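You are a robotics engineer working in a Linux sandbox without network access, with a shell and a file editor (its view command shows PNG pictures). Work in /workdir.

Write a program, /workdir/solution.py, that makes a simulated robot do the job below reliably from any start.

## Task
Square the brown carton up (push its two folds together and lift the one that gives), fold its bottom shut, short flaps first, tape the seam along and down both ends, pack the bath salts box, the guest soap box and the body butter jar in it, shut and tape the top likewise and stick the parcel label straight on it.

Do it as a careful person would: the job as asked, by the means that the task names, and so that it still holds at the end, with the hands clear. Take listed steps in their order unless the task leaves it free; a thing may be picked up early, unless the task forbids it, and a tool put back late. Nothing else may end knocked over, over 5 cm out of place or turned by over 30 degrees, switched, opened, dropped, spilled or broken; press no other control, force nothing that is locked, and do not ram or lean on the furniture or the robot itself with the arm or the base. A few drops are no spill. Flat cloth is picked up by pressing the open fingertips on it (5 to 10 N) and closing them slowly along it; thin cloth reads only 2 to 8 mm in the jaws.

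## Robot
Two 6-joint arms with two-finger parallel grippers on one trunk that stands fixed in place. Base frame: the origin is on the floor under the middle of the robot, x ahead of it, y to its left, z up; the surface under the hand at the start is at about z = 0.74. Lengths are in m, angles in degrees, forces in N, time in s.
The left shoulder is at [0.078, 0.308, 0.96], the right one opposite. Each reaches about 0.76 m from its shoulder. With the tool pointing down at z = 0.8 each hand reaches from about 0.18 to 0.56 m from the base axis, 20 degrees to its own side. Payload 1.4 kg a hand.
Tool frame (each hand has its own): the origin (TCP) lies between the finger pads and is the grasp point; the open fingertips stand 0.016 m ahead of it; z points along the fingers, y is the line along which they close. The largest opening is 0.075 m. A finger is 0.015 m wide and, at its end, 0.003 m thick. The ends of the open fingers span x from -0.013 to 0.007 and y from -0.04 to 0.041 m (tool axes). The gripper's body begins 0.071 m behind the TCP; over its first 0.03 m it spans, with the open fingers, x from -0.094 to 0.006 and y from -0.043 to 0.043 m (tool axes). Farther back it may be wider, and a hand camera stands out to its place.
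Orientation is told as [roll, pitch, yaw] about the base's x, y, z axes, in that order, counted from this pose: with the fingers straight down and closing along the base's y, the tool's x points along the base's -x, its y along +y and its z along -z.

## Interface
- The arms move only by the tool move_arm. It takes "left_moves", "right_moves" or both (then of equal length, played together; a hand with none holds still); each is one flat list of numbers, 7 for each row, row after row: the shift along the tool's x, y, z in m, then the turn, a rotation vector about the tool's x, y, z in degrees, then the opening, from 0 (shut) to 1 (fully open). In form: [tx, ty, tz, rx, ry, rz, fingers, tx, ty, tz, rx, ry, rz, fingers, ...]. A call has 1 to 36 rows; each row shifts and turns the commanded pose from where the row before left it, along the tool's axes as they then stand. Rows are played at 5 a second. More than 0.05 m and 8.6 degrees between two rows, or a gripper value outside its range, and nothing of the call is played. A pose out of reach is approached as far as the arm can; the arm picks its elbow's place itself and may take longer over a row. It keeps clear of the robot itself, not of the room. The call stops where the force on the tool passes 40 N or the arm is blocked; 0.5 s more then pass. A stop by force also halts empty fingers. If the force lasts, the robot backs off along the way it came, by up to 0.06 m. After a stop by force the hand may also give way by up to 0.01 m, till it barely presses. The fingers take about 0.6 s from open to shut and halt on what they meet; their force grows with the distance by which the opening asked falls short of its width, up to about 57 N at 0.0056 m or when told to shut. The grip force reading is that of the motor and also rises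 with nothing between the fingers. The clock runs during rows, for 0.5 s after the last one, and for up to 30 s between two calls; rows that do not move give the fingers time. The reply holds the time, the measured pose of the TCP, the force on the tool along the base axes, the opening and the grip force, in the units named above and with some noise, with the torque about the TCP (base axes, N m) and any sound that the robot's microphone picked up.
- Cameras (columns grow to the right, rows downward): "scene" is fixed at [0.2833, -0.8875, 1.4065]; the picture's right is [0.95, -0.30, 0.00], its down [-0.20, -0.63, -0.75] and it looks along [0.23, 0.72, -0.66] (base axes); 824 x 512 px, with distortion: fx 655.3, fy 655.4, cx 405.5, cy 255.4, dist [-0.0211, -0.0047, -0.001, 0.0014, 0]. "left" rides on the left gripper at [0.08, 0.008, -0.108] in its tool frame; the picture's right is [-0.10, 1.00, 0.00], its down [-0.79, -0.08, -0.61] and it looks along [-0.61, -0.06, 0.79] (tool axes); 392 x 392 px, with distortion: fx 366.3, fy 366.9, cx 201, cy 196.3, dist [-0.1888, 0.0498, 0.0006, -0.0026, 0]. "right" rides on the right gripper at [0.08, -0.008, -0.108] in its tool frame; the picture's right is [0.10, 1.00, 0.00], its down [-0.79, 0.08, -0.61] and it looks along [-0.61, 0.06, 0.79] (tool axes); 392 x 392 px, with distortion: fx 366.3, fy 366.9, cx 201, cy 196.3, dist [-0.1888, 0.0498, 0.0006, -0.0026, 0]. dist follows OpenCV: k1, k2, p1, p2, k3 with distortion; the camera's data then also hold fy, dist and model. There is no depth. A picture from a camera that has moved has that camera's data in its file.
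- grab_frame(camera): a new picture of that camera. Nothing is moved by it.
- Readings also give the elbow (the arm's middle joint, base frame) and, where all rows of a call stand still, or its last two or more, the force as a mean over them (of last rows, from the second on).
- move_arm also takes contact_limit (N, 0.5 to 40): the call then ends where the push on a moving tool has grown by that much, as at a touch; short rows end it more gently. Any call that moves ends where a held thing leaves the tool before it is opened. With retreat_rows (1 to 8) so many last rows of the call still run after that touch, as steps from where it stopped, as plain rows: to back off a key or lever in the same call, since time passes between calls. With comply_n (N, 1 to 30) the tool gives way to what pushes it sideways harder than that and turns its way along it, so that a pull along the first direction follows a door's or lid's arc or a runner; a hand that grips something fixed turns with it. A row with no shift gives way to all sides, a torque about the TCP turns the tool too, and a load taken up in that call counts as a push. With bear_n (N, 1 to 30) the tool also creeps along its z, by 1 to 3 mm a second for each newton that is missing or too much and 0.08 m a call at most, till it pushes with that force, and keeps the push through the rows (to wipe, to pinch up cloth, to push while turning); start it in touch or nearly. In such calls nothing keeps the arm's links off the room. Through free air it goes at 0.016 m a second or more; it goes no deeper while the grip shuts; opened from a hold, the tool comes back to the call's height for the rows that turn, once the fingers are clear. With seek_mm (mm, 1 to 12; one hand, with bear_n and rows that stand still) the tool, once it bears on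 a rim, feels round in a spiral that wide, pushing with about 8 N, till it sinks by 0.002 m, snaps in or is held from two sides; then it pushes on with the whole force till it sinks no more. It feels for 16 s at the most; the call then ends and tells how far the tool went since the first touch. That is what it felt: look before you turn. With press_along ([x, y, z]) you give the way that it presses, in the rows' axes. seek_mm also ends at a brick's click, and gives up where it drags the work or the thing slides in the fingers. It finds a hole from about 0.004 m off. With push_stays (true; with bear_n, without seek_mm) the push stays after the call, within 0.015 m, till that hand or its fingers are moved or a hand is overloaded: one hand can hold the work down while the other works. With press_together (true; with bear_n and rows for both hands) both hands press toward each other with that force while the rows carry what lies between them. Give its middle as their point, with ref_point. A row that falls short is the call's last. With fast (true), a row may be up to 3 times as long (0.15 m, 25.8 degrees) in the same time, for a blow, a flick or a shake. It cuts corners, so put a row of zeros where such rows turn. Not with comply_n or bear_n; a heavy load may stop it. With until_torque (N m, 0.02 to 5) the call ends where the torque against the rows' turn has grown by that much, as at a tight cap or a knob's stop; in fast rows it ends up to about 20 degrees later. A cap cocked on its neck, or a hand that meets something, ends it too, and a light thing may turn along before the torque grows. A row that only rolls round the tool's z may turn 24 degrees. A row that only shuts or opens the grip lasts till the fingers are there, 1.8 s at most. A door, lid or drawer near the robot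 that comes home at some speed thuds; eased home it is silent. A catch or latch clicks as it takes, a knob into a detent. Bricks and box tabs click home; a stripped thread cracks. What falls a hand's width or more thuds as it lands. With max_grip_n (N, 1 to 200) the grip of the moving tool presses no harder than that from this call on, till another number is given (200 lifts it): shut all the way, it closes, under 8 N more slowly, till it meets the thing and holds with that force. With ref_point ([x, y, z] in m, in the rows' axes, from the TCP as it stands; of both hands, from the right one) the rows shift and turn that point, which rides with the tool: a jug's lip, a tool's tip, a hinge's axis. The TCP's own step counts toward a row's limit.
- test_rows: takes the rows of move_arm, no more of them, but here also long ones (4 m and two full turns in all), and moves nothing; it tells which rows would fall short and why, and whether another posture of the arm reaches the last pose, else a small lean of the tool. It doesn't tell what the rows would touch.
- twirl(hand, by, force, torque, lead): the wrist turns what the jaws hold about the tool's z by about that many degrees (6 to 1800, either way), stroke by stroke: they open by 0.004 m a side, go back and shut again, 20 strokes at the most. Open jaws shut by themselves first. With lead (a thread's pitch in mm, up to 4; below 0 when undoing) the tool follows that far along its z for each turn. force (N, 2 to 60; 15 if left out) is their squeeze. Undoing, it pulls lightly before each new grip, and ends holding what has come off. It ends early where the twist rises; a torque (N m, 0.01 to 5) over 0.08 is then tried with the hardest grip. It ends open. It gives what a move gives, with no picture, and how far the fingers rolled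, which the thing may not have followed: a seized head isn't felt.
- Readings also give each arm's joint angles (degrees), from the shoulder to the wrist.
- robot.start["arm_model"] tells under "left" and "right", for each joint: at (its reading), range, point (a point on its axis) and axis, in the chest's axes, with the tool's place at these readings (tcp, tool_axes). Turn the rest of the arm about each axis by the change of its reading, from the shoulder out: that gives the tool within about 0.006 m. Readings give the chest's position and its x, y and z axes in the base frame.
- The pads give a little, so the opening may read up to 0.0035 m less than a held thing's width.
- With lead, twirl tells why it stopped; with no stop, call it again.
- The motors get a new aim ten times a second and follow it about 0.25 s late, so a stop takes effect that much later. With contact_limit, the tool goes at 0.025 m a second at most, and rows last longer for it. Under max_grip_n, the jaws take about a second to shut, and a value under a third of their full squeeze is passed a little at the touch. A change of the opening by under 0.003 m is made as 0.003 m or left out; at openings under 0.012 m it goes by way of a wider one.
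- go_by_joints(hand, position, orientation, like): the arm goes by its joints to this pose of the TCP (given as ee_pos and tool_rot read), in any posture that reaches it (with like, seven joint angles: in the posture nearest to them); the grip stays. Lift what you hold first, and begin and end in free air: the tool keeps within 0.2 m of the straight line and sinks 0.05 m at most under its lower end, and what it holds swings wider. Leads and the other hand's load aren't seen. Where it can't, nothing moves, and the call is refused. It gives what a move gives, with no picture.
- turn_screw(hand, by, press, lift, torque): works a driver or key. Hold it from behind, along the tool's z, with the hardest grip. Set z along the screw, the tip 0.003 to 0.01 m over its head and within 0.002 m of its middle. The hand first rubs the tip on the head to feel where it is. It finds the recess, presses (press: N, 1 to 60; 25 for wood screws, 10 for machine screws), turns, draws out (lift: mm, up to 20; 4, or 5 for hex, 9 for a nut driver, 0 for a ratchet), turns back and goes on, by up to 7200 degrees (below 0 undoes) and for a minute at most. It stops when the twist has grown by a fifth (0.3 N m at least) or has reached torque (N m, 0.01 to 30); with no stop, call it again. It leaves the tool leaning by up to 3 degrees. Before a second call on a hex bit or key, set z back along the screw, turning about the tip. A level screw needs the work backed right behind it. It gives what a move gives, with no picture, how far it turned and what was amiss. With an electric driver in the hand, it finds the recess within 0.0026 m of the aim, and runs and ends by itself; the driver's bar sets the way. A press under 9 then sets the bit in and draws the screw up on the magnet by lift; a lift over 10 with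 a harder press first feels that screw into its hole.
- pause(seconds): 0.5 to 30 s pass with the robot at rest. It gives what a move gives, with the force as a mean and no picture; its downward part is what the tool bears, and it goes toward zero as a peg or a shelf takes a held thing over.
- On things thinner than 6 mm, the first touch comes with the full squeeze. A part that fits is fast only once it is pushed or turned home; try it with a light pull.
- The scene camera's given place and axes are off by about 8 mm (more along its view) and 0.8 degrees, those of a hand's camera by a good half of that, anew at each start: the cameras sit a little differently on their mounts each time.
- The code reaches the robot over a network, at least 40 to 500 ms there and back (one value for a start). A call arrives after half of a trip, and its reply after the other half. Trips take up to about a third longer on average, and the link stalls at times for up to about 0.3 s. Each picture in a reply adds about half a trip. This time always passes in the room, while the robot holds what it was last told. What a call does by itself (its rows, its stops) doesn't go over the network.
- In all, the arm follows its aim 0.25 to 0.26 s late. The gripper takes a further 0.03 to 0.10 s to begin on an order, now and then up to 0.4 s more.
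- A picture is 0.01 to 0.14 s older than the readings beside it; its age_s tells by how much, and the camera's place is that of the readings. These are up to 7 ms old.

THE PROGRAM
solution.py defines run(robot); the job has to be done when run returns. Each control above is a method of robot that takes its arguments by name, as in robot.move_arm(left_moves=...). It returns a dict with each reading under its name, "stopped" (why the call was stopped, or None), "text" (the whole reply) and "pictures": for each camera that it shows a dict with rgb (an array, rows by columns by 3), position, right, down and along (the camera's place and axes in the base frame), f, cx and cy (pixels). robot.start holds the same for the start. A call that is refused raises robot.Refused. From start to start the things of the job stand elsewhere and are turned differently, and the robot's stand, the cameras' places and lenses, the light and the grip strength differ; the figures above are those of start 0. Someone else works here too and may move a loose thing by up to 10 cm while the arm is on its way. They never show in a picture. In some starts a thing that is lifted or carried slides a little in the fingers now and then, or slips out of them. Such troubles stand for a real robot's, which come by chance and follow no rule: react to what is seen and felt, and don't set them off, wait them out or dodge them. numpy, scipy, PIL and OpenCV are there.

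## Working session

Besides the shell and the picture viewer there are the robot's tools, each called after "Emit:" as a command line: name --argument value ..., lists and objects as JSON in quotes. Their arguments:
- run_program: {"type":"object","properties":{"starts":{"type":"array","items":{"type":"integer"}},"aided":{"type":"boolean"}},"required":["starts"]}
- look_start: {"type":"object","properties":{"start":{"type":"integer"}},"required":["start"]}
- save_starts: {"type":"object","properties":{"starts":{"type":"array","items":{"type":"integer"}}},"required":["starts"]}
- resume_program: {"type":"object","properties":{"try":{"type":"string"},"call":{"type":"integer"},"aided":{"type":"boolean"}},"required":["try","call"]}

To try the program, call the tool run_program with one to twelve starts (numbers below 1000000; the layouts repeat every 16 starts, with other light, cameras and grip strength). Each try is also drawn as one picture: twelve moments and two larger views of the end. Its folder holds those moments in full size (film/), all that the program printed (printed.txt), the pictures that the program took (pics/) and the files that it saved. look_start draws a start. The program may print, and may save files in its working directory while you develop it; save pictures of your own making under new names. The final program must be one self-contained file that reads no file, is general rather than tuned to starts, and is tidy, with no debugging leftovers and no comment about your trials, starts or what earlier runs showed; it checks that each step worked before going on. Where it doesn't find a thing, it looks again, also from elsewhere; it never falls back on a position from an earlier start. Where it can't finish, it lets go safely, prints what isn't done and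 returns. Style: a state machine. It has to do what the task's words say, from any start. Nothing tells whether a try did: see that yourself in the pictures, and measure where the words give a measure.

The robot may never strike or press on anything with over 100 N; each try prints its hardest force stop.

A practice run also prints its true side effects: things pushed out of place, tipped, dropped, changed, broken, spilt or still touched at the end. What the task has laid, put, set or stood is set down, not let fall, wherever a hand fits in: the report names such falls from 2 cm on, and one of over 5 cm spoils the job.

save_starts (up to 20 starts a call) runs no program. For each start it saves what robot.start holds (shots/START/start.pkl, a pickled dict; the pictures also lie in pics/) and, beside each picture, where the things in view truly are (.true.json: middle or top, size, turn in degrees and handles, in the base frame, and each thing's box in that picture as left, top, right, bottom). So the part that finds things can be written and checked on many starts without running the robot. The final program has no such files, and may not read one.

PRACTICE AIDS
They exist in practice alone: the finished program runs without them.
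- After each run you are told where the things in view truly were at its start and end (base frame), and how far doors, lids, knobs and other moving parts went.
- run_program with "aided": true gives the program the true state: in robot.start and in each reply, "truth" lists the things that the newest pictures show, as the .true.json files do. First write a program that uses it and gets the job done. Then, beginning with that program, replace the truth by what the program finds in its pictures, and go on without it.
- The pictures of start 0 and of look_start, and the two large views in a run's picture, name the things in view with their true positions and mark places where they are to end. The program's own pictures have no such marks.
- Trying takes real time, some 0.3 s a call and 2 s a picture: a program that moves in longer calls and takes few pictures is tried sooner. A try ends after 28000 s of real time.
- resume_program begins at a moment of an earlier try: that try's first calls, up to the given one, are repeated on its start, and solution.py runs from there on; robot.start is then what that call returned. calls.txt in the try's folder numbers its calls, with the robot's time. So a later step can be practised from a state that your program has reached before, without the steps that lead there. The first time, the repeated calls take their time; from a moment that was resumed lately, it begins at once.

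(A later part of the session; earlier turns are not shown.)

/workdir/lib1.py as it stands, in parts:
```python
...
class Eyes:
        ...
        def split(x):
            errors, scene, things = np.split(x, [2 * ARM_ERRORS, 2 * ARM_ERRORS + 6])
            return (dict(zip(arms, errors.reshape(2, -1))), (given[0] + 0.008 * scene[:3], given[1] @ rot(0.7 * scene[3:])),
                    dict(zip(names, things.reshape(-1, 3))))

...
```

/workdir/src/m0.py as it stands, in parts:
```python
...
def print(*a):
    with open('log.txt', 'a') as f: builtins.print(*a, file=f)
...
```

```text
truly, at the start (base frame, m): brown carton middle [0.407, -0.266, 0.742], turned -83.0 degrees; bath salts box middle [0.49, 0.0, 0.763], turned -90.0 degrees; brown carton inside top [0.363, -0.272, 0.828], turned -83.0 degrees; guest soap box middle [0.395, 0.042, 0.759], turned -90.0 degrees; body butter jar middle [0.395, -0.055, 0.764], turned -90.0 degrees; parcel label middle [0.618, 0.006, 0.815], turned -109.0 degrees; brown carton left bottom flap middle [0.314, -0.243, 0.749], turned to 0.0 degrees (shut 90.0, open 0.0); brown carton front bottom flap middle [0.314, -0.278, 0.742], turned to 0.0 degrees (shut 90.0, open 0.0); brown carton left wall middle [0.403, -0.232, 0.749], turned to 2.0 degrees (shut 90.0, open 0.0); brown carton back bottom flap middle [0.335, -0.447, 0.752], turned to 0.0 degrees (shut 90.0, open 0.0); brown carton left top flap middle [0.492, -0.221, 0.749], turned to 0.0 degrees (shut 90.0, open 0.0); brown carton front top flap middle [0.5, -0.255, 0.742], turned to 0.0 degrees (shut 90.0, open 0.0); brown carton back wall middle [0.428, -0.435, 0.752], turned to 178.0 degrees (shut 90.0, open 0.0); brown carton right bottom flap middle [0.343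, -0.481, 0.745], turned to -0.0 degrees (shut 90.0, open 0.0); brown carton back top flap middle [0.521, -0.423, 0.752], turned to 0.0 degrees (shut 90.0, open 0.0); toiletries tray middle [0.44, 0.0, 0.745], turned -90.0 degrees
truly, at the end (base frame, m): brown carton middle [0.243, -0.261, 0.81], turned -87.0 degrees; bath salts box middle [0.49, 0.0, 0.763], turned -90.0 degrees; brown carton inside top [0.25, -0.261, 0.907], turned -87.0 degrees; body butter jar middle [0.395, -0.055, 0.764], turned -90.0 degrees; parcel label middle [0.618, 0.006, 0.815], turned -109.0 degrees; brown carton back bottom flap middle [0.254, -0.284, 1.006], turned to -0.6 degrees (shut 90.0, open 0.0); brown carton back wall middle [0.334, -0.279, 0.957], turned to 97.8 degrees (shut 90.0, open 0.0); brown carton back top flap middle [0.414, -0.275, 0.909], turned to 0.0 degrees (shut 90.0, open 0.0); brown carton right bottom flap middle [0.218, -0.396, 0.93], turned to 0.5 degrees (shut 90.0, open 0.0); brown carton left wall middle [0.282, -0.149, 0.884], turned to 82.2 degrees (shut 90.0, open 0.0); brown carton right wall middle [0.295, -0.392, 0.884], turned to 82.2 degrees (shut 90.0, open 0.0); brown carton left top flap middle [0.359, -0.145, 0.837], turned to -0.0 degrees (shut 90.0, open 0.0); brown carton left bottom flap middle [0.206, -0.153, 0.931], turned to -0.0 degrees (shut 90.0, open 0.0); brown carton right top flap middle [0.372, -0.388, 0.837], turned to -0.0 degrees (shut 90.0, open 0.0); brown carton front bottom flap middle [0.164, -0.265, 0.86], turned to 1.1 degrees (shut 90.0, open 0.0); toiletries tray middle [0.44, 0.0, 0.745], turned -90.0 degrees
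truly, parts that move: brown carton left bottom flap turns from 90 (shut) to 0 (open) degrees: 0 at the start, 0 to 0 on the way, -0 at the end; brown carton front bottom flap turns from 90 (shut) to 0 (open) degrees: 0 at the start, 0 to 1.3 on the way, 1.1 at the end; brown carton left wall turns from 90 (shut) to 0 (open) degrees: 2 at the start, 2 to 135 on the way, 82.2 at the end; brown carton back bottom flap turns from 90 (shut) to 0 (open) degrees: 0 at the start, -8 to 0 on the way, -0.6 at the end; brown carton left top flap turns from 90 (shut) to 0 (open) degrees: 0 at the start, 0 to 0 on the way, -0 at the end; brown carton front top flap turns from 90 (shut) to 0 (open) degrees: 0 at the start, 0 to 2.9 on the way, 1.7 at the end; brown carton back wall turns from 90 (shut) to 0 (open) degrees: 178 at the start, 45 to 178 on the way, 97.8 at the end; brown carton right bottom flap turns from 90 (shut) to 0 (open) degrees: -0 at the start, -0 to 0.6 on the way, 0.5 at the end
stand: a pose was out of reach
judge: the carton was not found
judge: the carton was not found
judge: the carton was not found
judge: the carton was not found

start 12: the program ran to its end; ended at 541 s after 280 calls; force stops 0; side effects: pc carton left bottom is still touched; pc carton right bottom is still touched; picture: runs/111_start12/film.png
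truly, at the start (base frame, m): brown carton middle [0.433, -0.267, 0.742], turned -82.0 degrees; bath salts box middle [0.49, 0.0, 0.763], turned -90.0 degrees; brown carton inside top [0.389, -0.274, 0.828], turned -82.0 degrees; guest soap box middle [0.395, 0.042, 0.759], turned -90.0 degrees; body butter jar middle [0.395, -0.055, 0.764], turned -90.0 degrees; parcel label middle [0.601, -0.024, 0.815], turned -92.0 degrees; brown carton front bottom flap middle [0.34, -0.281, 0.742], turned to 0.0 degrees (shut 90.0, open 0.0); brown carton left bottom flap middle [0.339, -0.246, 0.749], turned to 0.0 degrees (shut 90.0, open 0.0); brown carton back bottom flap middle [0.365, -0.449, 0.752], turned to 0.0 degrees (shut 90.0, open 0.0); brown carton left wall middle [0.428, -0.233, 0.749], turned to 2.0 degrees (shut 90.0, open 0.0); brown carton back wall middle [0.458, -0.436, 0.752], turned to 178.0 degrees (shut 90.0, open 0.0); brown carton left top flap middle [0.517, -0.22, 0.749], turned to 0.0 degrees (shut 90.0, open 0.0); brown carton front top flap middle [0.526, -0.254, 0.742], turned to 0.0 degrees (shut 90.0, open 0.0); brown carton back top flap middle [0.55, -0.422, 0.752], turned to 0.0 degrees (shut 90.0, open 0.0); teal parts tray middle [0.46, -0.44, 0.604], turned -90.0 degrees; toiletries tray middle [0.44, 0.0, 0.745], turned -90.0 degrees
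truly, at the end (base frame, m): brown carton middle [0.366, -0.233, 0.876], turned -82.0 degrees; bath salts box middle [0.49, 0.0, 0.763], turned -90.0 degrees; brown carton inside top [0.452, -0.221, 0.921], turned -82.0 degrees; guest soap box middle [0.395, 0.042, 0.759], turned -90.0 degrees; body butter jar middle [0.395, -0.055, 0.764], turned -90.0 degrees; parcel label middle [0.601, -0.024, 0.815], turned -92.0 degrees; brown carton left bottom flap middle [0.436, -0.125, 0.966], turned to 9.6 degrees (shut 90.0, open 0.0); brown carton right bottom flap middle [0.47, -0.343, 0.963], turned to 21.7 degrees (shut 90.0, open 0.0); brown carton left wall middle [0.436, -0.117, 0.876], turned to 78.1 degrees (shut 90.0, open 0.0); brown carton front bottom flap middle [0.366, -0.233, 0.97], turned to 0.3 degrees (shut 90.0, open 0.0); brown carton back bottom flap middle [0.541, -0.243, 0.97], turned to -2.4 degrees (shut 90.0, open 0.0); brown carton right wall middle [0.469, -0.359, 0.876], turned to 78.1 degrees (shut 90.0, open 0.0); brown carton back wall middle [0.539, -0.244, 0.876], turned to 101.9 degrees (shut 90.0, open 0.0); brown carton left top flap middle [0.436, -0.118, 0.787], turned to 0.6 degrees (shut 90.0, open 0.0); brown carton right top flap middle [0.469, -0.359, 0.787], turned to -0.0 degrees (shut 90.0, open 0.0); brown carton front top flap middle [0.365, -0.233, 0.783], turned to -0.6 degrees (shut 90.0, open 0.0)
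truly, parts that move: brown carton front bottom flap turns from 90 (shut) to 0 (open) degrees: 0 at the start, -1.7 to 3.3 on the way, 0.3 at the end; brown carton left bottom flap turns from 90 (shut) to 0 (open) degrees: 0 at the start, 0 to 12.9 on the way, 9.6 at the end; brown carton back bottom flap turns from 90 (shut) to 0 (open) degrees: 0 at the start, -4.4 to 0.5 on the way, -2.4 at the end; brown carton left wall turns from 90 (shut) to 0 (open) degrees: 2 at the start, 2 to 135 on the way, 78.1 at the end; brown carton back wall turns from 90 (shut) to 0 (open) degrees: 178 at the start, 45 to 178 on the way, 101.9 at the end; brown carton left top flap turns from 90 (shut) to 0 (open) degrees: 0 at the start, 0 to 0.6 on the way, 0.6 at the end; brown carton front top flap turns from 90 (shut) to 0 (open) degrees: 0 at the start, -0.6 to 1.7 on the way, -0.6 at the end; brown carton back top flap turns from 90 (shut) to 0 (open) degrees: 0 at the start, 0 to 7.6 on the way, 1.9 at the end
short_flaps: the short flaps jam
spread: a pose was out of reach
short_flaps: the short flaps jam
spread: a pose was out of reach
short_flaps: the short flaps jam

start 13: the program ran to its end; ended at 1372 s after 695 calls; force stops 0; side effects: none; picture: runs/111_start13/film.png
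truly, at the start (base frame, m): brown carton middle [0.538, -0.282, 0.742], turned -82.0 degrees; bath salts box middle [0.559, -0.007, 0.763], turned -87.0 degrees; brown carton inside top [0.494, -0.288, 0.828], turned -82.0 degrees; guest soap box middle [0.462, 0.031, 0.759], turned -87.0 degrees; body butter jar middle [0.466, -0.066, 0.764], turned -87.0 degrees; parcel label middle [0.676, -0.039, 0.815], turned -87.0 degrees; brown carton left bottom flap middle [0.444, -0.259, 0.749], turned to 0.0 degrees (shut 90.0, open 0.0); brown carton front bottom flap middle [0.445, -0.295, 0.742], turned to 0.0 degrees (shut 90.0, open 0.0); brown carton left wall middle [0.533, -0.247, 0.749], turned to 2.0 degrees (shut 90.0, open 0.0); brown carton back bottom flap middle [0.469, -0.463, 0.752], turned to 0.0 degrees (shut 90.0, open 0.0); brown carton right bottom flap middle [0.477, -0.497, 0.745], turned to -0.0 degrees (shut 90.0, open 0.0); brown carton left top flap middle [0.622, -0.234, 0.749], turned to 0.0 degrees (shut 90.0, open 0.0); toiletries tray middle [0.509, -0.009, 0.745], turned -87.0 degrees; brown carton back wall middle [0.562, -0.45, 0.752], turned to 178.0 degrees (shut 90.0, open 0.0); brown carton front top flap middle [0.631, -0.269, 0.742], turned to 0.0 degrees (shut 90.0, open 0.0); brown carton right wall middle [0.567, -0.485, 0.745], turned to 2.0 degrees (shut 90.0, open 0.0)
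truly, at the end (base frame, m): brown carton middle [0.385, -0.32, 0.792], turned 95.0 degrees; bath salts box middle [0.559, -0.007, 0.763], turned -87.0 degrees; brown carton inside top [0.472, -0.313, 0.748], turned 95.0 degrees; guest soap box middle [0.473, 0.031, 0.759], turned -92.0 degrees; body butter jar middle [0.442, -0.361, 0.767], turned 158.0 degrees; parcel label middle [0.676, -0.039, 0.815], turned -87.0 degrees; brown carton front top flap middle [0.386, -0.32, 0.886], turned to 1.1 degrees (shut 90.0, open 0.0); brown carton right top flap middle [0.461, -0.195, 0.883], turned to 1.3 degrees (shut 90.0, open 0.0); brown carton back top flap middle [0.558, -0.311, 0.887], turned to 0.7 degrees (shut 90.0, open 0.0); brown carton left top flap middle [0.482, -0.436, 0.883], turned to 1.4 degrees (shut 90.0, open 0.0); brown carton right wall middle [0.462, -0.194, 0.793], turned to 91.8 degrees (shut 90.0, open 0.0); brown carton back wall middle [0.559, -0.311, 0.793], turned to 88.2 degrees (shut 90.0, open 0.0); brown carton right bottom flap middle [0.464, -0.237, 0.746], turned to 89.7 degrees (shut 90.0, open 0.0); brown carton left wall middle [0.482, -0.437, 0.793], turned to 91.8 degrees (shut 90.0, open 0.0); brown carton front bottom flap middle [0.428, -0.317, 0.742], turned to 89.8 degrees (shut 90.0, open 0.0); brown carton back bottom flap middle [0.516, -0.315, 0.742], turned to 89.7 degrees (shut 90.0, open 0.0)
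truly, parts that move: brown carton left bottom flap turns from 90 (shut) to 0 (open) degrees: 0 at the start, 0 to 103.1 on the way, 89.7 at the end; brown carton front bottom flap turns from 90 (shut) to 0 (open) degrees: 0 at the start, -2.2 to 90.3 on the way, 89.8 at the end; brown carton left wall turns from 90 (shut) to 0 (open) degrees: 2 at the start, 2 to 135 on the way, 91.8 at the end; brown carton back bottom flap turns from 90 (shut) to 0 (open) degrees: 0 at the start, -3.2 to 90.3 on the way, 89.7 at the end; brown carton right bottom flap turns from 90 (shut) to 0 (open) degrees: -0 at the start, -0.8 to 107.2 on the way, 89.7 at the end; brown carton left top flap turns from 90 (shut) to 0 (open) degrees: 0 at the start, 0 to 12.1 on the way, 1.4 at the end; brown carton back wall turns from 90 (shut) to 0 (open) degrees: 178 at the start, 45 to 178 on the way, 88.2 at the end; brown carton front top flap turns from 90 (shut) to 0 (open) degrees: 0 at the start, -1 to 2.1 on the way, 1.1 at the end
tape: the roller does not pass the edge
spin: a pose was out of reach
spin: stopped in row 4 (left hand): the arm was blocked (arm near the other arm); the commanded 
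pack: the soap is not between the fingers
judge: stopped in row 11 (right hand): the arm was blocked; the commanded pose is now the measure

start 14: the program ran to its end; ended at 1841 s after 1058 calls; force stops 0; side effects: pc tray was pushed out of place; picture: runs/111_start14/film.png
truly, at the start (base frame, m): brown carton middle [0.51, -0.205, 0.742], turned -90.0 degrees; bath salts box middle [0.54, 0.05, 0.763], turned -90.0 degrees; brown carton inside top [0.465, -0.205, 0.828], turned -90.0 degrees; guest soap box middle [0.445, 0.092, 0.759], turned -90.0 degrees; parcel label middle [0.684, 0.02, 0.815], turned -90.0 degrees; brown carton front bottom flap middle [0.416, -0.205, 0.742], turned to 0.0 degrees (shut 90.0, open 0.0); brown carton left bottom flap middle [0.42, -0.17, 0.749], turned to 0.0 degrees (shut 90.0, open 0.0); brown carton back bottom flap middle [0.416, -0.375, 0.752], turned to 0.0 degrees (shut 90.0, open 0.0); brown carton left wall middle [0.51, -0.17, 0.749], turned to 2.0 degrees (shut 90.0, open 0.0); brown carton back wall middle [0.51, -0.375, 0.752], turned to 178.0 degrees (shut 90.0, open 0.0); brown carton front top flap middle [0.604, -0.205, 0.742], turned to 0.0 degrees (shut 90.0, open 0.0); brown carton left top flap middle [0.6, -0.17, 0.749], turned to 0.0 degrees (shut 90.0, open 0.0); brown carton back top flap middle [0.604, -0.375, 0.752], turned to 0.0 degrees (shut 90.0, open 0.0); toiletries tray middle [0.49, 0.05, 0.745], turned -90.0 degrees; blue tape gun middle [0.541, -0.62, 0.769], turned 0.0 degrees
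truly, at the end (base frame, m): brown carton middle [0.558, -0.232, 0.792], turned -87.0 degrees; parcel label middle [0.684, 0.02, 0.815], turned -90.0 degrees; blue tape gun middle [0.435, -0.658, 0.789], turned 72.0 degrees; brown carton right wall middle [0.478, -0.359, 0.792], turned to 89.9 degrees (shut 90.0, open 0.0); brown carton right top flap middle [0.475, -0.316, 0.839], turned to 89.9 degrees (shut 90.0, open 0.0); brown carton left top flap middle [0.466, -0.159, 0.839], turned to 89.9 degrees (shut 90.0, open 0.0); brown carton left wall middle [0.464, -0.116, 0.792], turned to 89.9 degrees (shut 90.0, open 0.0); brown carton front top flap middle [0.514, -0.235, 0.843], turned to 90.2 degrees (shut 90.0, open 0.0); brown carton back top flap middle [0.427, -0.24, 0.843], turned to 90.2 degrees (shut 90.0, open 0.0); brown carton back wall middle [0.384, -0.243, 0.792], turned to 90.1 degrees (shut 90.0, open 0.0); toiletries tray middle [0.544, 0.071, 0.745], turned -90.0 degrees; label feeder middle [0.71, 0.02, 0.777], turned -90.0 degrees; carton leaflet middle [0.82, -0.29, 0.873], turned -90.0 degrees
truly, parts that move: brown carton front bottom flap turns from 90 (shut) to 0 (open) degrees: 0 at the start, -2.3 to 90.3 on the way, 90 at the end; brown carton left bottom flap turns from 90 (shut) to 0 (open) degrees: 0 at the start, -1.5 to 107.6 on the way, 89.7 at the end; brown carton back bottom flap turns from 90 (shut) to 0 (open) degrees: 0 at the start, -10.4 to 90.3 on the way, 90 at the end; brown carton left wall turns from 90 (shut) to 0 (open) degrees: 2 at the start, 2 to 135 on the way, 89.9 at the end; brown carton back wall turns from 90 (shut) to 0 (open) degrees: 178 at the start, 45 to 178 on the way, 90.1 at the end; brown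 carton front top flap turns from 90 (shut) to 0 (open) degrees: 0 at the start, -1 to 90.3 on the way, 90.2 at the end; brown carton left top flap turns from 90 (shut) to 0 (open) degrees: 0 at the start, 0 to 110.7 on the way, 89.9 at the end; brown carton back top flap turns from 90 (shut) to 0 (open) degrees: 0 at the start, -0.8 to 90.3 on the way, 90.2 at the end
pack: stopped in row 5 (right hand): the held thing left the tool; the commanded pose is now the
pack: the soap is not between the fingers
tape: stopped in row 4 (right hand): the held thing left the tool; the commanded pose is now the
tape: stopped in row 26 (right hand): the held thing left the tool; the commanded pose is now th
tape: the gun was not found

start 15: the program ran to its end; ended at 1956 s after 1017 calls; force stops 0; side effects: none; picture: runs/111_start15/film.png
truly, at the start (base frame, m): brown carton middle [0.51, -0.205, 0.742], turned -90.0 degrees; bath salts box middle [0.54, 0.05, 0.763], turned -90.0 degrees; brown carton inside top [0.465, -0.205, 0.828], turned -90.0 degrees; guest soap box middle [0.445, 0.092, 0.759], turned -90.0 degrees; body butter jar middle [0.445, -0.005, 0.764], turned -90.0 degrees; parcel label middle [0.684, 0.02, 0.815], turned -90.0 degrees; brown carton left bottom flap middle [0.42, -0.17, 0.749], turned to 0.0 degrees (shut 90.0, open 0.0); brown carton front bottom flap middle [0.416, -0.205, 0.742], turned to 0.0 degrees (shut 90.0, open 0.0); brown carton left wall middle [0.51, -0.17, 0.749], turned to 2.0 degrees (shut 90.0, open 0.0); brown carton back bottom flap middle [0.416, -0.375, 0.752], turned to 0.0 degrees (shut 90.0, open 0.0); brown carton right bottom flap middle [0.42, -0.41, 0.745], turned to -0.0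 degrees (shut 90.0, open 0.0); toiletries tray middle [0.49, 0.05, 0.745], turned -90.0 degrees; brown carton back wall middle [0.51, -0.375, 0.752], turned to 178.0 degrees (shut 90.0, open 0.0); brown carton left top flap middle [0.6, -0.17, 0.749], turned to 0.0 degrees (shut 90.0, open 0.0); brown carton front top flap middle [0.604, -0.205, 0.742], turned to 0.0 degrees (shut 90.0, open 0.0); brown carton right wall middle [0.51, -0.41, 0.745], turned to 2.0 degrees (shut 90.0, open 0.0)
truly, at the end (base frame, m): brown carton middle [0.548, -0.252, 0.792], turned -89.0 degrees; parcel label middle [0.422, -0.258, 0.845], turned -179.0 degrees; brown carton right top flap middle [0.463, -0.333, 0.839], turned to 89.9 degrees (shut 90.0, open 0.0); brown carton back top flap middle [0.417, -0.256, 0.843], turned to 90.1 degrees (shut 90.0, open 0.0); brown carton right wall middle [0.464, -0.377, 0.792], turned to 89.8 degrees (shut 90.0, open 0.0); brown carton front top flap middle [0.505, -0.253, 0.843], turned to 90.1 degrees (shut 90.0, open 0.0); brown carton back wall middle [0.374, -0.257, 0.792], turned to 90.2 degrees (shut 90.0, open 0.0); brown carton left top flap middle [0.459, -0.176, 0.839], turned to 89.9 degrees (shut 90.0, open 0.0); brown carton left wall middle [0.458, -0.133, 0.792], turned to 89.8 degrees (shut 90.0, open 0.0); blue tape gun middle [0.54, -0.619, 0.769], turned 1.0 degrees
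truly, parts that move: brown carton left bottom flap turns from 90 (shut) to 0 (open) degrees: 0 at the start, -4.6 to 109.8 on the way, 89.7 at the end; brown carton front bottom flap turns from 90 (shut) to 0 (open) degrees: 0 at the start, -2.1 to 90.3 on the way, 90 at the end; brown carton left wall turns from 90 (shut) to 0 (open) degrees: 2 at the start, 2 to 135 on the way, 89.8 at the end; brown carton back bottom flap turns from 90 (shut) to 0 (open) degrees: 0 at the start, -5.2 to 90.3 on the way, 90 at the end; brown carton right bottom flap turns from 90 (shut) to 0 (open) degrees: -0 at the start, -0 to 107.8 on the way, 89.7 at the end; brown carton back wall turns from 90 (shut) to 0 (open) degrees: 178 at the start, 45 to 178 on the way, 90.2 at the end; brown carton left top flap turns from 90 (shut) to 0 (open) degrees: 0 at the start, -0.3 to 110.5 on the way, 89.9 at the end; brown carton front top flap turns from 90 (shut) to 0 (open) degrees: 0 at the start, -1.4 to 90.3 on the way, 90.1 at the end
short_flaps: the short flaps jam
spread: the flap is not between the fingers

start 4: the program ran to its end; ended at 1864 s after 1027 calls; force stops 0; side effects: none; picture: runs/111_start4/film.png
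truly, at the start (base frame, m): brown carton middle [0.441, -0.114, 0.742], turned -81.0 degrees; bath salts box middle [0.49, 0.15, 0.763], turned -90.0 degrees; brown carton inside top [0.397, -0.121, 0.828], turned -81.0 degrees; guest soap box middle [0.395, 0.192, 0.759], turned -90.0 degrees; body butter jar middle [0.395, 0.095, 0.764], turned -90.0 degrees; parcel label middle [0.612, 0.14, 0.815], turned -99.0 degrees; brown carton front bottom flap middle [0.348, -0.129, 0.742], turned to 0.0 degrees (shut 90.0, open 0.0); brown carton left bottom flap middle [0.346, -0.094, 0.749], turned to 0.0 degrees (shut 90.0, open 0.0); brown carton back bottom flap middle [0.376, -0.297, 0.752], turned to 0.0 degrees (shut 90.0, open 0.0); brown carton left wall middle [0.435, -0.079, 0.749], turned to 2.0 degrees (shut 90.0, open 0.0); brown carton back wall middle [0.468, -0.281, 0.752], turned to 178.0 degrees (shut 90.0, open 0.0); brown carton front top flap middle [0.533, -0.098, 0.742], turned to 0.0 degrees (shut 90.0, open 0.0); brown carton left top flap middle [0.524, -0.064, 0.749], turned to 0.0 degrees (shut 90.0, open 0.0); brown carton back top flap middle [0.561, -0.266, 0.752], turned to 0.0 degrees (shut 90.0, open 0.0); blue tape gun middle [0.459, -0.489, 0.769], turned -1.0 degrees; toiletries tray middle [0.44, 0.15, 0.745], turned -90.0 degrees
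truly, at the end (base frame, m): brown carton middle [0.548, -0.153, 0.792], turned -90.0 degrees; parcel label middle [0.419, -0.156, 0.845], turned -180.0 degrees; brown carton right top flap middle [0.461, -0.233, 0.839], turned to 89.8 degrees (shut 90.0, open 0.0); brown carton right wall middle [0.461, -0.276, 0.792], turned to 89.8 degrees (shut 90.0, open 0.0); brown carton back top flap middle [0.417, -0.154, 0.843], turned to 90.1 degrees (shut 90.0, open 0.0); blue tape gun middle [0.454, -0.487, 0.769], turned -2.0 degrees; brown carton front top flap middle [0.505, -0.154, 0.843], turned to 90.1 degrees (shut 90.0, open 0.0); brown carton back wall middle [0.374, -0.154, 0.792], turned to 90.2 degrees (shut 90.0, open 0.0); brown carton left top flap middle [0.461, -0.075, 0.839], turned to 89.8 degrees (shut 90.0, open 0.0); toiletries tray middle [0.44, 0.15, 0.745], turned -90.0 degrees; brown carton left wall middle [0.46, -0.032, 0.792], turned to 89.8 degrees (shut 90.0, open 0.0); label feeder middle [0.637, 0.137, 0.777], turned -99.0 degrees
truly, parts that move: brown carton front bottom flap turns from 90 (shut) to 0 (open) degrees: 0 at the start, -5.5 to 90.3 on the way, 90 at the end; brown carton left bottom flap turns from 90 (shut) to 0 (open) degrees: 0 at the start, 0 to 104.3 on the way, 89.7 at the end; brown carton back bottom flap turns from 90 (shut) to 0 (open) degrees: 0 at the start, -5.7 to 90.3 on the way, 90 at the end; brown carton left wall turns from 90 (shut) to 0 (open) degrees: 2 at the start, 2 to 135 on the way, 89.8 at the end; brown carton back wall turns from 90 (shut) to 0 (open) degrees: 178 at the start, 45 to 178 on the way, 90.2 at the end; brown carton front top flap turns from 90 (shut) to 0 (open) degrees: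 0 at the start, -1.2 to 90.3 on the way, 90.1 at the end; brown carton left top flap turns from 90 (shut) to 0 (open) degrees: 0 at the start, 0 to 109.3 on the way, 89.8 at the end; brown carton back top flap turns from 90 (shut) to 0 (open) degrees: 0 at the start, -2.9 to 90.3 on the way, 90.1 at the end
pack: the jar has been moved

start 6: the program ran to its end; ended at 1272 s after 739 calls; force stops 0; side effects: pc soap was dropped, not set down; guest soap box was let fall 11 cm into its place; picture: runs/111_start6/film.png
truly, at the start (base frame, m): brown carton middle [0.374, -0.185, 0.742], turned -92.0 degrees; bath salts box middle [0.44, 0.097, 0.763], turned -87.0 degrees; brown carton inside top [0.33, -0.183, 0.828], turned -92.0 degrees; guest soap box middle [0.343, 0.133, 0.759], turned -87.0 degrees; body butter jar middle [0.349, 0.036, 0.764], turned -87.0 degrees; parcel label middle [0.562, 0.106, 0.815], turned -91.0 degrees; brown carton left wall middle [0.375, -0.15, 0.749], turned to 2.0 degrees (shut 90.0, open 0.0); brown carton left bottom flap middle [0.285, -0.147, 0.749], turned to 0.0 degrees (shut 90.0, open 0.0); brown carton front bottom flap middle [0.28, -0.182, 0.742], turned to 0.0 degrees (shut 90.0, open 0.0); toiletries tray middle [0.39, 0.094, 0.745], turned -87.0 degrees; brown carton left top flap middle [0.465, -0.152, 0.749], turned to 0.0 degrees (shut 90.0, open 0.0); brown carton front top flap middle [0.468, -0.187, 0.742], turned to 0.0 degrees (shut 90.0, open 0.0); brown carton back wall middle [0.369, -0.355, 0.752], turned to 178.0 degrees (shut 90.0, open 0.0); brown carton back bottom flap middle [0.276, -0.352, 0.752], turned to 0.0 degrees (shut 90.0, open 0.0); brown carton right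 wall middle [0.369, -0.39, 0.745], turned to 2.0 degrees (shut 90.0, open 0.0); brown carton back top flap middle [0.463, -0.357, 0.752], turned to 0.0 degrees (shut 90.0, open 0.0)
truly, at the end (base frame, m): brown carton middle [0.353, -0.238, 0.792], turned 90.0 degrees; bath salts box middle [0.348, 0.039, 0.767], turned -90.0 degrees; brown carton inside top [0.44, -0.238, 0.748], turned 90.0 degrees; guest soap box middle [0.271, 0.099, 0.762], turned -82.0 degrees; body butter jar middle [0.407, -0.276, 0.767], turned 136.0 degrees; parcel label middle [0.562, 0.106, 0.815], turned -91.0 degrees; toiletries tray middle [0.39, 0.094, 0.745], turned -87.0 degrees; brown carton right top flap middle [0.44, -0.116, 0.882], turned to 0.0 degrees (shut 90.0, open 0.0); brown carton right wall middle [0.44, -0.116, 0.792], turned to 89.8 degrees (shut 90.0, open 0.0); label feeder middle [0.588, 0.105, 0.777], turned -91.0 degrees; brown carton front top flap middle [0.355, -0.238, 0.886], turned to 2.0 degrees (shut 90.0, open 0.0); brown carton right bottom flap middle [0.44, -0.159, 0.746], turned to 89.9 degrees (shut 90.0, open 0.0); brown carton back top flap middle [0.527, -0.238, 0.886], turned to 0.6 degrees (shut 90.0, open 0.0); brown carton front bottom flap middle [0.396, -0.238, 0.742], turned to 90.2 degrees (shut 90.0, open 0.0)
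truly, parts that move: brown carton left wall turns from 90 (shut) to 0 (open) degrees: 2 at the start, 2 to 135 on the way, 89.8 at the end; brown carton left bottom flap turns from 90 (shut) to 0 (open) degrees: 0 at the start, -6.1 to 99.3 on the way, 89.9 at the end; brown carton front bottom flap turns from 90 (shut) to 0 (open) degrees: 0 at the start, -6.2 to 90.3 on the way, 90.2 at the end; brown carton left top flap turns from 90 (shut) to 0 (open) degrees: 0 at the start, -1.4 to 0 on the way, -1.1 at the end; brown carton front top flap turns from 90 (shut) to 0 (open) degrees: 0 at the start, -0.1 to 6.7 on the way, 2 at the end; brown carton back wall turns from 90 (shut) to 0 (open) degrees: 178 at the start, 45 to 178 on the way, 90.2 at the end; brown carton back bottom flap turns from 90 (shut) to 0 (open) degrees: 0 at the start, -8.7 to 90.3 on the way, 90.1 at the end; brown carton right wall turns from 90 (shut) to 0 (open) degrees: 2 at the start, 2 to 135 on the way, 89.8 at the end
pack: stopped in row 6 (right hand): the held thing left the tool; the commanded pose is now the
pack: the soap was not found
pack: the soap was not found
pack: the soap was not found
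pack: the soap was not found
```

```bash
cd /workdir && cat sm.sh hl.sh st.sh && ./sm.sh "111*"
```

```text
#!/bin/bash
# sm.sh RUNGLOB: states (abbreviated), prints, tape shares
for d in runs/$1; do echo "--- $d"; awk '/^==/{ if($2!="judge") printf "%s%s ", $2, ($2=="recover"||$2=="give_up"?"@"$3:"")} /^PRINT|^CRASH/{printf "[%s] ", substr($0,7,70)} /^TAPED/{ if(!(($2=="1.0"&&$4=="1.0")||($3=="1.0"&&$4=="0.0"))) printf "{%s %s %s} ", $2,$3,$4} /^DOUBT/{printf "? "} /^END/{printf "%s", $0} END{print ""}' $d/log.txt | sed 's/short_flaps far_flap near_flap/FLAPS/g; s/tape spin spin tape/TAPE/g; s/pack pack pack pack pack pack/PACK6/; s/return_gun return_gun label press_label finish/FIN/'; done
#!/bin/bash
# hl.sh RUNGLOB [grep-pattern] : the logs without the moves
for d in runs/$1; do echo "--- $d"; grep -v -E '^#|^   roller' $d/log.txt | grep -E "${2:-.}" | sed -E 's/ t=[0-9]+//; s/ tilt0//; s/(\.[0-9]{3})[0-9]+/\1/g' | awk '/^==/{printf "%s%s:", (NR>1?"\n":""), $2" "$3; next} {printf " %s;", $0} END{print ""}' | cut -c1-${W:-330}; done
#!/bin/bash
# st.sh RUN fromcall tocall : log lines between the calls
awk -v a=$2 -v b=$3 '/^#/{n=substr($1,2)+0} /^==/{n=$3} n>=a&&n<=b' runs/$1/log.txt | grep -v roller | sed -E 's/ t-?90 z[0-9]+//; s/ t=[0-9]+//; s/stopped in row/STOP/' | cut -c1-${W:-140}
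--- runs/111_start10
survey square stand shift FLAPS tape tape [tape: the roller has slipped off the edge] recover@309 shift tape [tape: the roller has slipped off the edge] recover@390 shift TAPE turn_over PACK6 pack pack shift FLAPS tape spin spin {0.54 1.0 0.17} tape FIN END label(4,-39,2) yaw1.0 tilt0(1,2)
--- runs/111_start11
survey square stand shift FLAPS tape TAPE turn_over PACK6 pack pack pack shift FLAPS TAPE [tape: stopped in row 5 (right hand): the held thing left the tool; the] recover@865 tape [tape: stopped in row 22 (right hand): the held thing left the tool; th] recover@897 tape [tape: stopped in row 2 (right hand): the force on the tool passed its ] recover@933 tape [tape: stopped in row 2 (right hand): the force on the tool passed its ] recover@958 tape [tape: stopped in row 19 (right hand): the force on the tool passed its] recover@981 
--- runs/111_start12
survey square stand shift ? shift short_flaps [short_flaps: the short flaps jam] recover@193 ? shift spread [spread: a pose was out of reach] recover@228 short_flaps [short_flaps: the short flaps jam] recover@247 spread [spread: a pose was out of reach] recover@260 short_flaps [short_flaps: the short flaps jam] recover@279 
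--- runs/111_start13
survey square stand shift FLAPS tape tape [tape: the roller does not pass the edge] recover@312 tape spin spin [spin: a pose was out of reach] recover@412 spin [spin: stopped in row 4 (left hand): the arm was blocked (arm near the ] recover@435 spin tape turn_over ? turn_over ? turn_over ? turn_over pack pack pack [pack: the soap is not between the fingers] recover@689 [judge: stopped in row 11 (right hand): the arm was blocked; the comman] recover@694 
--- runs/111_start14
survey square stand FLAPS tape TAPE turn_over pack pack pack [pack: stopped in row 5 (right hand): the held thing left the tool; the] recover@496 pack [pack: the soap is not between the fingers] recover@525 PACK6 shift FLAPS tape ? tape return_gun return_gun spin spin {0.54 1.0 0.17} tape [tape: stopped in row 4 (right hand): the held thing left the tool; the] recover@985 {0.54 1.0 0.17} tape [tape: stopped in row 26 (right hand): the held thing left the tool; th] recover@1017 tape [tape: the gun was not found] recover@1057 
--- runs/111_start15
survey square stand FLAPS tape tape spin spin {0.54 1.0 0.17} tape turn_over PACK6 pack shift short_flaps [short_flaps: the short flaps jam] recover@593 shift spread [spread: the flap is not between the fingers] recover@637 FLAPS TAPE FIN END label(3,-39,2) yaw0.0 tilt0(2,2)
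--- runs/111_start4
survey square stand shift FLAPS tape TAPE turn_over pack [pack: the jar has been moved] recover@477 PACK6 pack pack shift FLAPS TAPE FIN END label(3,-42,2) yaw-0.0 tilt0(2,2)
--- runs/111_start6
survey square stand shift FLAPS tape TAPE turn_over pack pack pack [pack: stopped in row 6 (right hand): the held thing left the tool; the] recover@507 pack pack [pack: the soap was not found] recover@609 pack [pack: the soap was not found] recover@652 pack [pack: the soap was not found] recover@695 pack [pack: the soap was not found] recover@738 
--- runs/111_start7
survey square stand [stand: the flap is not between the fingers] recover@130 ? square stand shift FLAPS tape TAPE turn_over PACK6 pack shift FLAPS tape spin spin {0.54 1.0 0.17} tape FIN END label(7,-40,2) yaw0.0 tilt0(2,2)
--- runs/111_start9
survey square stand [stand: a pose was out of reach] recover@128 ? ? ? [judge: the carton was not found] recover@149 ? ? ? [judge: the carton was not found] recover@168 ? ? ? [judge: the carton was not found] recover@187 ? ? ? [judge: the carton was not found] recover@206 
```

```bash
cd /workdir && W=200 ./st.sh 111_start6 490 535 | cut -c1-200 | head -50; grep -n -i "slip\|slid\|trouble\|left the" runs/111_start6/*.txt | grep -v "^runs/111_start6/log" | head -5; ls runs/111_start6 | grep -v mark
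```

```text
#490 L(312,119,997)e(1,-2,1)f(6,-2,0)w75 up(443,-233,-90,90)(2,-1,1,0) 
#491 R(250,11,1085)e(-1,-5,-1)f(-4,-2,-3)w75 up(443,-233,-90,90)(2,-1,1,0) 
SEE soap (2,3,0) [0.88 1.  ] miss(1,4,0) tilt0
rooms soap (-4,1,7,6,-1,-7,-13,-21,-26,-14,-2,8,7,2,-8) (-5,5,-90) direct 9
#496 L(365,381,1010)e(1,-1,2)f(-5,-1,-4)w75 up(443,-233,-90,90)(2,-1,1,0) 
#497 R(343,143,796)e(-3,-5,4)f(0,-1,2)w75 up(443,-233,-90,90)(2,-1,1,0) 
#499 R(346,147,792)e(0,-1,0)f(-6,-8,1)w75 up(443,-233,-90,90)(2,-1,1,0) 
CONFIRM soap (0,1,0) [1.   0.81] miss(1,5,1) tilt0
#503 R(345,146,752)e(-1,-1,0)f(0,-1,3)w75 up(443,-233,-90,90)(2,-1,1,0) 
#504 R(346,149,751)e(0,1,-1)f(1,2,3)w50 up(443,-233,-90,90)(2,-1,1,0) 
width 0.0501
#505 R(349,152,807)e(3,4,-6)f(0,0,-5)w50 up(443,-233,-90,90)(2,-1,1,0) 
#506 R(412,28,945)e(-27,211,-24)f(-6,-5,-3)w30 up(443,-233,-90,90)(2,-1,1,0) STOP 6 (right hand): the held thing left the tool; the commanded pose is now the measured one
PRINT pack: STOP 6 (right hand): the held thing left the tool; the commanded pose is now the measured one
== recover 507
#508 R(416,30,1044)e(4,2,-1)f(0,-1,-3)w0 up(443,-233,-90,90)(2,-1,1,0) 
#509 R(343,148,816)e(-3,0,4)f(-2,-2,2)w0 up(443,-233,-90,90)(2,-1,1,0) 
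#510 R(344,147,772)e(-2,-1,4)f(0,0,2)w0 up(443,-233,-90,90)(2,-1,1,0) 
#512 R(346,148,768)e(0,0,0)f(-6,-8,1)w0 up(443,-233,-90,90)(2,-1,1,0) 
#513 R(348,150,751)e(2,1,3)f(-1,-1,3)w0 up(443,-233,-90,90)(2,-1,1,0) 
#514 R(349,150,805)e(3,2,-7)f(-1,0,-3)w60 up(443,-233,-90,90)(2,-1,1,0) 
== judge 514
#515 R(444,-217,1078)e(2,4,-4)f(5,3,3)w75 up(443,-233,-90,90)(2,-1,1,0) 
#516 L(385,14,1103)e(-2,2,-3)f(-8,0,-2)w75 up(443,-233,-90,90)(2,-1,1,0) 
CARTON up(445,-233,-90,89)(1,-1,-1,-1) 557 0.78 miss(2,1,0,-1)(-1,0,-1,-1)
IN salts(-335,1,23)t0 soap(-337,-169,22)t163 jar(38,-33,27)t0
== pack 520
#521 L(350,111,956)e(0,-3,1)f(7,-1,0)w75 up(443,-233,-90,90)(2,-1,1,0) 
#522 R(262,2,1037)e(0,-4,-1)f(1,0,2)w75 up(443,-233,-90,90)(2,-1,1,0) 
SEE soap (-77,-39,74) [0.45 0.43] miss(-4,-1,69) tilt163
#527 L(336,113,958)e(-4,-1,1)f(5,-1,0)w75 up(443,-233,-90,90)(2,-1,1,0) 
#528 R(232,71,1005)e(-3,-1,-3)f(1,0,-3)w75 up(443,-233,-90,90)(2,-1,1,0) 
SEE soap (-70,-32,6) [0.64 0.32] miss(2,6,1) tilt163
#533 L(280,144,942)e(2,2,-2)f(5,0,-1)w75 up(443,-233,-90,90)(2,-1,1,0) 
#534 R(176,76,1017)e(5,5,0)f(-3,-5,-3)w75 up(443,-233,-90,90)(2,-1,1,0) 
SEE soap (-80,-35,16) [0.38 0.42] miss(-7,4,12) tilt163
runs/111_start6/printed.txt:1:pack: stopped in row 6 (right hand): the held thing left the tool; the commanded pose is now the
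calls.txt
film
film.png
log.txt
obs.pkl
pics
printed.txt
solution.py
```

```bash
cd /workdir && W=200 ./st.sh 111_start14 478 530 | cut -c1-200 | head -60
```

```text
== pack 478
#479 L(429,217,921)e(2,1,1)f(6,3,-3)w75 up(465,-226,-87,90)(1,0,1,0) 
#480 R(399,-77,1042)e(0,-3,-4)f(-4,0,0)w75 up(465,-226,-87,90)(1,0,1,0) 
SEE soap (2,0,-1) [0.91 0.75] miss(2,0,-1) tilt0
rooms soap (-4,1,7,6,-1,-7,-13,-20,-26,-14,-2,8,7,2,-8) (-5,5,-87) direct 9
#485 L(362,379,1008)e(-2,-2,-1)f(1,0,-3)w75 up(465,-226,-87,90)(1,0,1,0) 
#486 R(431,100,795)e(-5,-3,2)f(-1,-1,3)w75 up(465,-226,-87,90)(1,0,1,0) 
#488 R(438,104,791)e(1,1,-1)f(-9,-8,1)w75 up(465,-226,-87,90)(1,0,1,0) 
CONFIRM soap (-5,4,1) [1. 1.] miss(-3,4,0) tilt0
#492 R(436,103,752)e(-1,0,-1)f(2,2,1)w75 up(465,-226,-87,90)(1,0,1,0) 
#493 R(436,104,750)e(-1,0,-2)f(8,6,3)w50 up(465,-226,-87,90)(1,0,1,0) 
width 0.0499
#494 R(441,106,806)e(4,2,-7)f(1,2,-4)w50 up(465,-226,-87,90)(1,0,1,0) 
#495 R(485,99,973)e(25,270,1)f(4,4,2)w32 up(465,-226,-87,90)(1,0,1,0) STOP 5 (right hand): the held thing left the tool; the commanded pose is now the measured one
PRINT pack: STOP 5 (right hand): the held thing left the tool; the commanded pose is now the measured one
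== recover 496
#497 R(486,101,1073)e(1,2,0)f(8,4,4)w0 up(465,-226,-87,90)(1,0,1,0) 
#498 R(437,105,818)e(0,2,5)f(1,-1,2)w0 up(465,-226,-87,90)(1,0,1,0) 
#499 R(436,103,777)e(-1,0,10)f(-4,-4,10)w0 up(465,-226,-87,90)(1,0,1,0) 
#501 R(436,104,775)e(-1,0,8)f(-7,-5,21)w0 up(465,-226,-87,90)(1,0,1,0) 
#502 R(433,102,765)e(-4,-2,17)f(-6,-10,34)w0 up(465,-226,-87,90)(1,0,1,0) 
#503 R(441,108,799)e(4,4,-13)f(1,2,-4)w60 up(465,-226,-87,90)(1,0,1,0) 
== judge 503
#504 R(457,-235,1081)e(3,4,-2)f(5,4,3)w75 up(465,-226,-87,90)(1,0,1,0) 
#505 L(483,59,1130)e(0,0,-2)f(-3,-1,-1)w75 up(465,-226,-87,90)(1,0,1,0) 
CARTON up(465,-225,-87,90)(1,2,2,-1) 571 0.74 miss(0,2,0,0)(0,2,2,-1)
IN salts(-301,125,23)t0 soap(-354,59,19)t0 jar(42,-34,27)t0
== pack 509
#510 L(318,58,1083)e(-3,-1,0)f(5,-1,3)w75 up(465,-226,-87,90)(1,0,1,0) 
#511 R(346,-43,1037)e(0,0,-1)f(-2,0,1)w75 up(465,-226,-87,90)(1,0,1,0) 
SEE soap (70,31,3) [0.92 0.75] miss(3,-3,-1) tilt0
rooms soap (-4,1,7,6,-1,-7,-13,-20,-26,-14,-2,8,7,2,-8) (5,5,93) direct -105
relay soap (435,89,270) 0 11
#516 R(366,-377,1007)e(2,5,-2)f(2,0,-3)w75 up(465,-226,-87,90)(1,0,1,0) 
#517 L(503,128,794)e(-4,0,3)f(-1,0,2)w75 up(465,-226,-87,90)(1,0,1,0) 
#519 L(510,127,792)e(3,-1,1)f(2,1,2)w75 up(465,-226,-87,90)(1,0,1,0) 
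CONFIRM soap (-2,1,0) [1. 1.] miss(2,-2,-1) tilt0
#523 L(501,128,768)e(-5,0,17)f(-6,3,29)w74 up(465,-226,-87,90)(1,0,1,0) 
#524 L(525,125,767)e(17,-3,16)f(-3,0,10)w0 up(465,-226,-87,90)(1,0,1,0) 
width 0.0
PRINT pack: the soap is not between the fingers
== recover 525
#526 L(526,124,771)e(1,0,3)f(-1,0,5)w0 up(465,-226,-87,90)(1,0,1,0) 
#527 L(527,126,998)e(4,1,1)f(-8,2,-3)w0 up(465,-226,-87,90)(1,0,1,0) 
== judge 527
#528 R(327,-223,1031)e(3,-2,-3)f(5,-1,2)w75 up(465,-226,-87,90)(1,0,1,0) 
#529 L(487,31,1094)e(1,0,-3)f(-8,-1,-1)w75 up(465,-226,-87,90)(1,0,1,0) 
CARTON up(466,-225,-87,90)(1,2,4,0) 519 0.7 miss(1,1,0,0)(0,2,3,0)
IN salts(-296,138,23)t0 soap(-351,62,19)t0 jar(42,-34,27)t0
```

```bash
cd /workdir && cat pc.py | head -30; ls runs/111_start14/pics | sed -n '1,400p' | awk -F_ '$1>=0' | tr '\n' ' ' | cut -c1-300; python3 - <<'E'
import pickle
def load(r):
    f=open(f'runs/{r}/obs.pkl','rb'); L=[]
    while True:
        try: L.append(pickle.load(f))
        except EOFError: return L
for r,a,b in (('111_start14',488,530),('111_start6',503,520)):
    print(r)
    last=None
    for d in load(r):
        if a<=d['n']<=b:
            T={t['name']:t for t in d.get('truth') or []}
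            s=' '.join(f"{n.split()[1]}{[round(x*1000) for x in T[n]['centre']]}" for n in ('toiletries tray','guest soap box','bath salts box') if n in T)
            if s and s!=last: print(d['n'],d['call'],s, 'heard' in d['text'] and [l for l in d['text'].split('\n') if 'heard' in l]); last=s
            if d.get('stopped'): print(d['n'],[l for l in d['text'].split('\n') if not l.startswith(('left','chest'))])
E
```

```text
#!/usr/bin/env python3
"""pc.py cols size RUN n[:cam][@x,y,z,half] ... : pictures at or before the calls n (Spy numbers)"""
import sys; sys.path.insert(0,'/workdir/exp')
from data import *
from PIL import ImageDraw
cols,S=int(sys.argv[1]),int(sys.argv[2]); ims=[]; at=None
for a in sys.argv[3:]:
    if 'start' in a: R=Replay(glob.glob('/workdir/runs/'+a)[0]); continue
    if a[0]=='@': at=eval(a[1:]) if a[1:] else None; continue
    n,_,cam=a.partition(':'); cam={'':'scene','l':'left','r':'right'}[cam]
    k=max(k for k,(f,o) in R.file.items() if k<=int(n) and cam in o['pictures']); f,o=R.file[k]; im=Image.open(f).convert('RGB')
    if at and cam=='scene':
        p=o['pictures'][cam]; v=View(dict(p,rgb=np.array(im)),*picture_pose(p)); c=v.project(np.array(at[:3])); r=at[3]*p['f']/norm(np.array(at[:3])-v.eye)
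        im=im.crop((int(c[0]-r),int(c[1]-.8*r),int(c[0]+r),int(c[1]+.8*r)))
    im=im.resize((S,int(.8*S)),Image.BICUBIC); D=ImageDraw.Draw(im); D.rectangle((0,0,30,11),fill='black'); D.text((2,0),str(k),fill='yellow'); ims.append(np.array(im))
sheet(ims,cols)
000_left.json 000_left.png 000_right.json 000_right.png 000_scene.json 000_scene.png 004_scene.json 004_scene.png 008_right.json 008_right.png 011_right.json 011_right.png 015_right.json 015_right.png 018_right.json 018_right.png 022_right.json 022_right.png 026_right.json 026_right.png 029_right.js
111_start14
488 move_arm tray[490, 50, 745] soap[445, 92, 759] salts[540, 50, 763] False
493 move_arm tray[491, 50, 745] soap[448, 92, 759] salts[541, 50, 763] False
494 move_arm tray[491, 50, 745] soap[451, 95, 813] salts[541, 50, 763] False
495 move_arm tray[491, 51, 745] soap[472, 107, 759] salts[541, 50, 763] False
495 ['time: 880.3', 'right_ee_pos: [0.494, 0.0846, 0.9852]', 'right_tool_rot: [-13.3, -42.6, 96.5]', 'right_wrist_force: [3.9, 3.5, 2.3]', 'right_torque: [0.0, 0.01, -0.01]', 'right_gripper_width: 0.0319', 'right_grip_force: 0.1', 'right_joint angles: [36.9, 47.9, 0.0, 42.9, 52.6, 63.1, -45.4]', 'right_elbow: [0.2329, -0.17, 1.137]', "right joints allow a turn about the tool's z of: [40.0, -70.0]", 'stopped in row 5 (right hand): the held thing left the tool; the commanded pose is now the measured one']
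499 move_arm tray[491, 51, 745] soap[473, 107, 759] salts[541, 50, 763] False
500 pause tray[491, 51, 745] soap[473, 107, 759] salts[541, 51, 763] False
501 move_arm tray[491, 51, 745] soap[473, 108, 759] salts[541, 51, 763] False
502 move_arm tray[491, 51, 745] soap[474, 108, 759] salts[541, 51, 763] False
503 move_arm tray[535, 77, 745] soap[514, 125, 759] salts[582, 74, 763] False
508 grab_frame soap[514, 125, 759] salts[582, 74, 763] False
511 move_arm tray[535, 77, 745] soap[514, 125, 759] salts[582, 74, 763] False
523 move_arm tray[535, 77, 745] soap[514, 124, 759] salts[582, 74, 763] False
524 move_arm tray[539, 74, 745] soap[519, 122, 759] salts[575, 70, 774] False
525 grab_frame tray[539, 74, 745] soap[517, 122, 759] salts[583, 70, 771] False
526 move_arm tray[539, 74, 745] soap[517, 122, 759] salts[595, 70, 763] False
111_start6
503 move_arm tray[390, 94, 745] soap[343, 133, 759] salts[440, 97, 763] False
504 move_arm tray[390, 94, 745] soap[346, 133, 759] salts[440, 97, 763] False
505 move_arm tray[390, 94, 745] soap[347, 136, 813] salts[440, 97, 763] False
506 move_arm tray[390, 94, 745] soap[318, 107, 763] salts[441, 97, 763] False
506 ['time: 974.0', 'right_ee_pos: [0.4109, 0.0172, 0.9576]', 'right_tool_rot: [1.0, -21.1, 84.1]', 'right_wrist_force: [-6.1, -4.8, -3.3]', 'right_torque: [0.0, -0.02, -0.02]', 'right_gripper_width: 0.0296', 'right_grip_force: 0.1', 'right_joint angles: [40.3, 41.0, 0.0, 53.5, 70.6, 74.8, -42.1]', 'right_elbow: [0.2067, -0.175, 1.1589]', "right joints allow a turn about the tool's z of: [160.0, -70.0]", 'stopped in row 6 (right hand): the held thing left the tool; the commanded pose is now the measured one']
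510 move_arm tray[390, 94, 745] soap[318, 106, 763] salts[441, 97, 763] False
513 move_arm tray[390, 94, 745] soap[317, 106, 763] salts[441, 97, 763] False
514 move_arm tray[390, 94, 745] soap[271, 99, 762] salts[441, 97, 763] False
515 move_arm soap[271, 99, 762] salts[441, 97, 763] False
```

```bash
cd /workdir && cat > ld.py <<'E'
import pickle,glob
def load(r):
    f=open(glob.glob(f'/workdir/runs/{r}')[0]+'/obs.pkl','rb'); L=[]
    while True:
        try: L.append(pickle.load(f))
        except EOFError: return L
if __name__=='__main__':
    import sys
    r,a,b,*names=sys.argv[1:]; last=None
    for d in load(r):
        if int(a)<=d['n']<=int(b):
            s=' '.join(f"{k}{[round(x*1000) for x in t['centre']]}y{t.get('yaw',0):.0f}t{t.get('tilt',0):.0f}" for t in d.get('truth') or [] for k in names if t['name'].endswith(k) or t['name'].endswith(k+' box'))
            if s and s!=last: print(d['n'],s.replace(', ',',')); last=s
E
W=150 ./st.sh 111_start11 852 900 | sed -E 's/ up\([^)]*\)\([^)]*\)//' | head -50; python3 ld.py 111_start11 852 982 gun
```

```text
#853 L(365,380,1010)e(0,-1,1)f(6,2,2)w75 
#854 R(383,-563,849)e(-2,0,1)f(0,2,2)w53 
#855 R(403,-603,802)e(-4,3,1)f(0,0,1)w53 
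#857 R(407,-605,801)e(-1,1,0)f(0,2,3)w53 
CONFIRM gun (-1,1,0) [0.91 0.9 ] miss(-1,4,-1) tilt0
#861 R(405,-604,750)e(-3,2,-1)f(1,1,2)w53 
#862 R(406,-606,750)e(-2,0,-1)f(-2,5,3)w22 
gunwidth 0.0219
#863 R(412,-610,809)e(4,-4,-2)f(1,0,-7)w22 
#864 R(478,-606,915)e(6,-65,-40)f(0,-2,-2)w0 STOP 5 (right hand): the held thing left the tool; the commanded pose is
PRINT tape: STOP 5 (right hand): the held thing left the tool; the commanded pose is now the measured one
== recover 865
#866 R(478,-606,915)e(0,0,0)f(0,0,-1)w0 
#867 R(452,-611,1014)e(1,-2,0)f(0,0,-2)w0 
== judge 867
#868 R(408,-376,1036)e(-1,-2,-6)f(2,-5,0)w75 
#869 L(473,-41,1015)e(-2,0,-2)f(-10,1,0)w75 
CARTON 189 0.73 miss(0,0,1,-1)(0,0,0,0)
#874 R(391,-448,999)e(0,0,1)f(-1,5,1)w75 
#877 R(366,-379,876)e(-3,1,-2)f(4,-2,0)w75 
#878 R(420,-370,915)e(-3,2,-4)f(5,-1,1)w75 
TAPED 0.54 1.0 0.0
== tape 880
#881 R(387,-528,1006)e(1,3,-6)f(4,-1,0)w75 
SEE gun (-113,-11,-11) [0.94 1.  ] miss(1,0,1) tilt0
#885 L(365,378,1008)e(1,-3,-1)f(5,1,1)w75 
#886 R(399,-556,856)e(-1,-1,-1)f(-4,4,-1)w53 
#887 R(397,-609,801)e(-3,5,0)f(0,0,3)w53 
#889 R(399,-609,800)e(-1,6,-1)f(0,-1,1)w53 
CONFIRM gun (0,1,0) [0.92 0.86] miss(1,0,1) tilt0
#893 R(398,-607,752)e(-3,7,1)f(-1,1,2)w53 
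#894 R(401,-610,754)e(0,4,3)f(0,-2,4)w22 
gunwidth 0.0218
#895 R(405,-616,812)e(4,-2,0)f(1,0,-8)w22 
#896 R(472,-537,989)e(-5,1,26)f(-4,5,-1)w0 heard: thud | STOP 22 (right hand): the held thing left the tool; the comm
PRINT tape: STOP 22 (right hand): the held thing left the tool; the commanded pose is now the measured one
== recover 897
#898 R(472,-537,989)e(0,0,0)f(-2,3,-2)w0 
#899 R(437,-549,1069)e(2,-2,-1)f(0,1,-3)w0 
== judge 899
#900 R(392,-346,1006)e(0,1,3)f(0,0,2)w75 
852 gun[441,-586,769]y17t0
862 gun[442,-583,769]y16t0
863 gun[445,-588,825]y15t1
864 gun[439,-599,769]y4t0
894 gun[438,-591,770]y10t3
895 gun[441,-597,825]y10t4
896 gun[607,-458,769]y120t0
```

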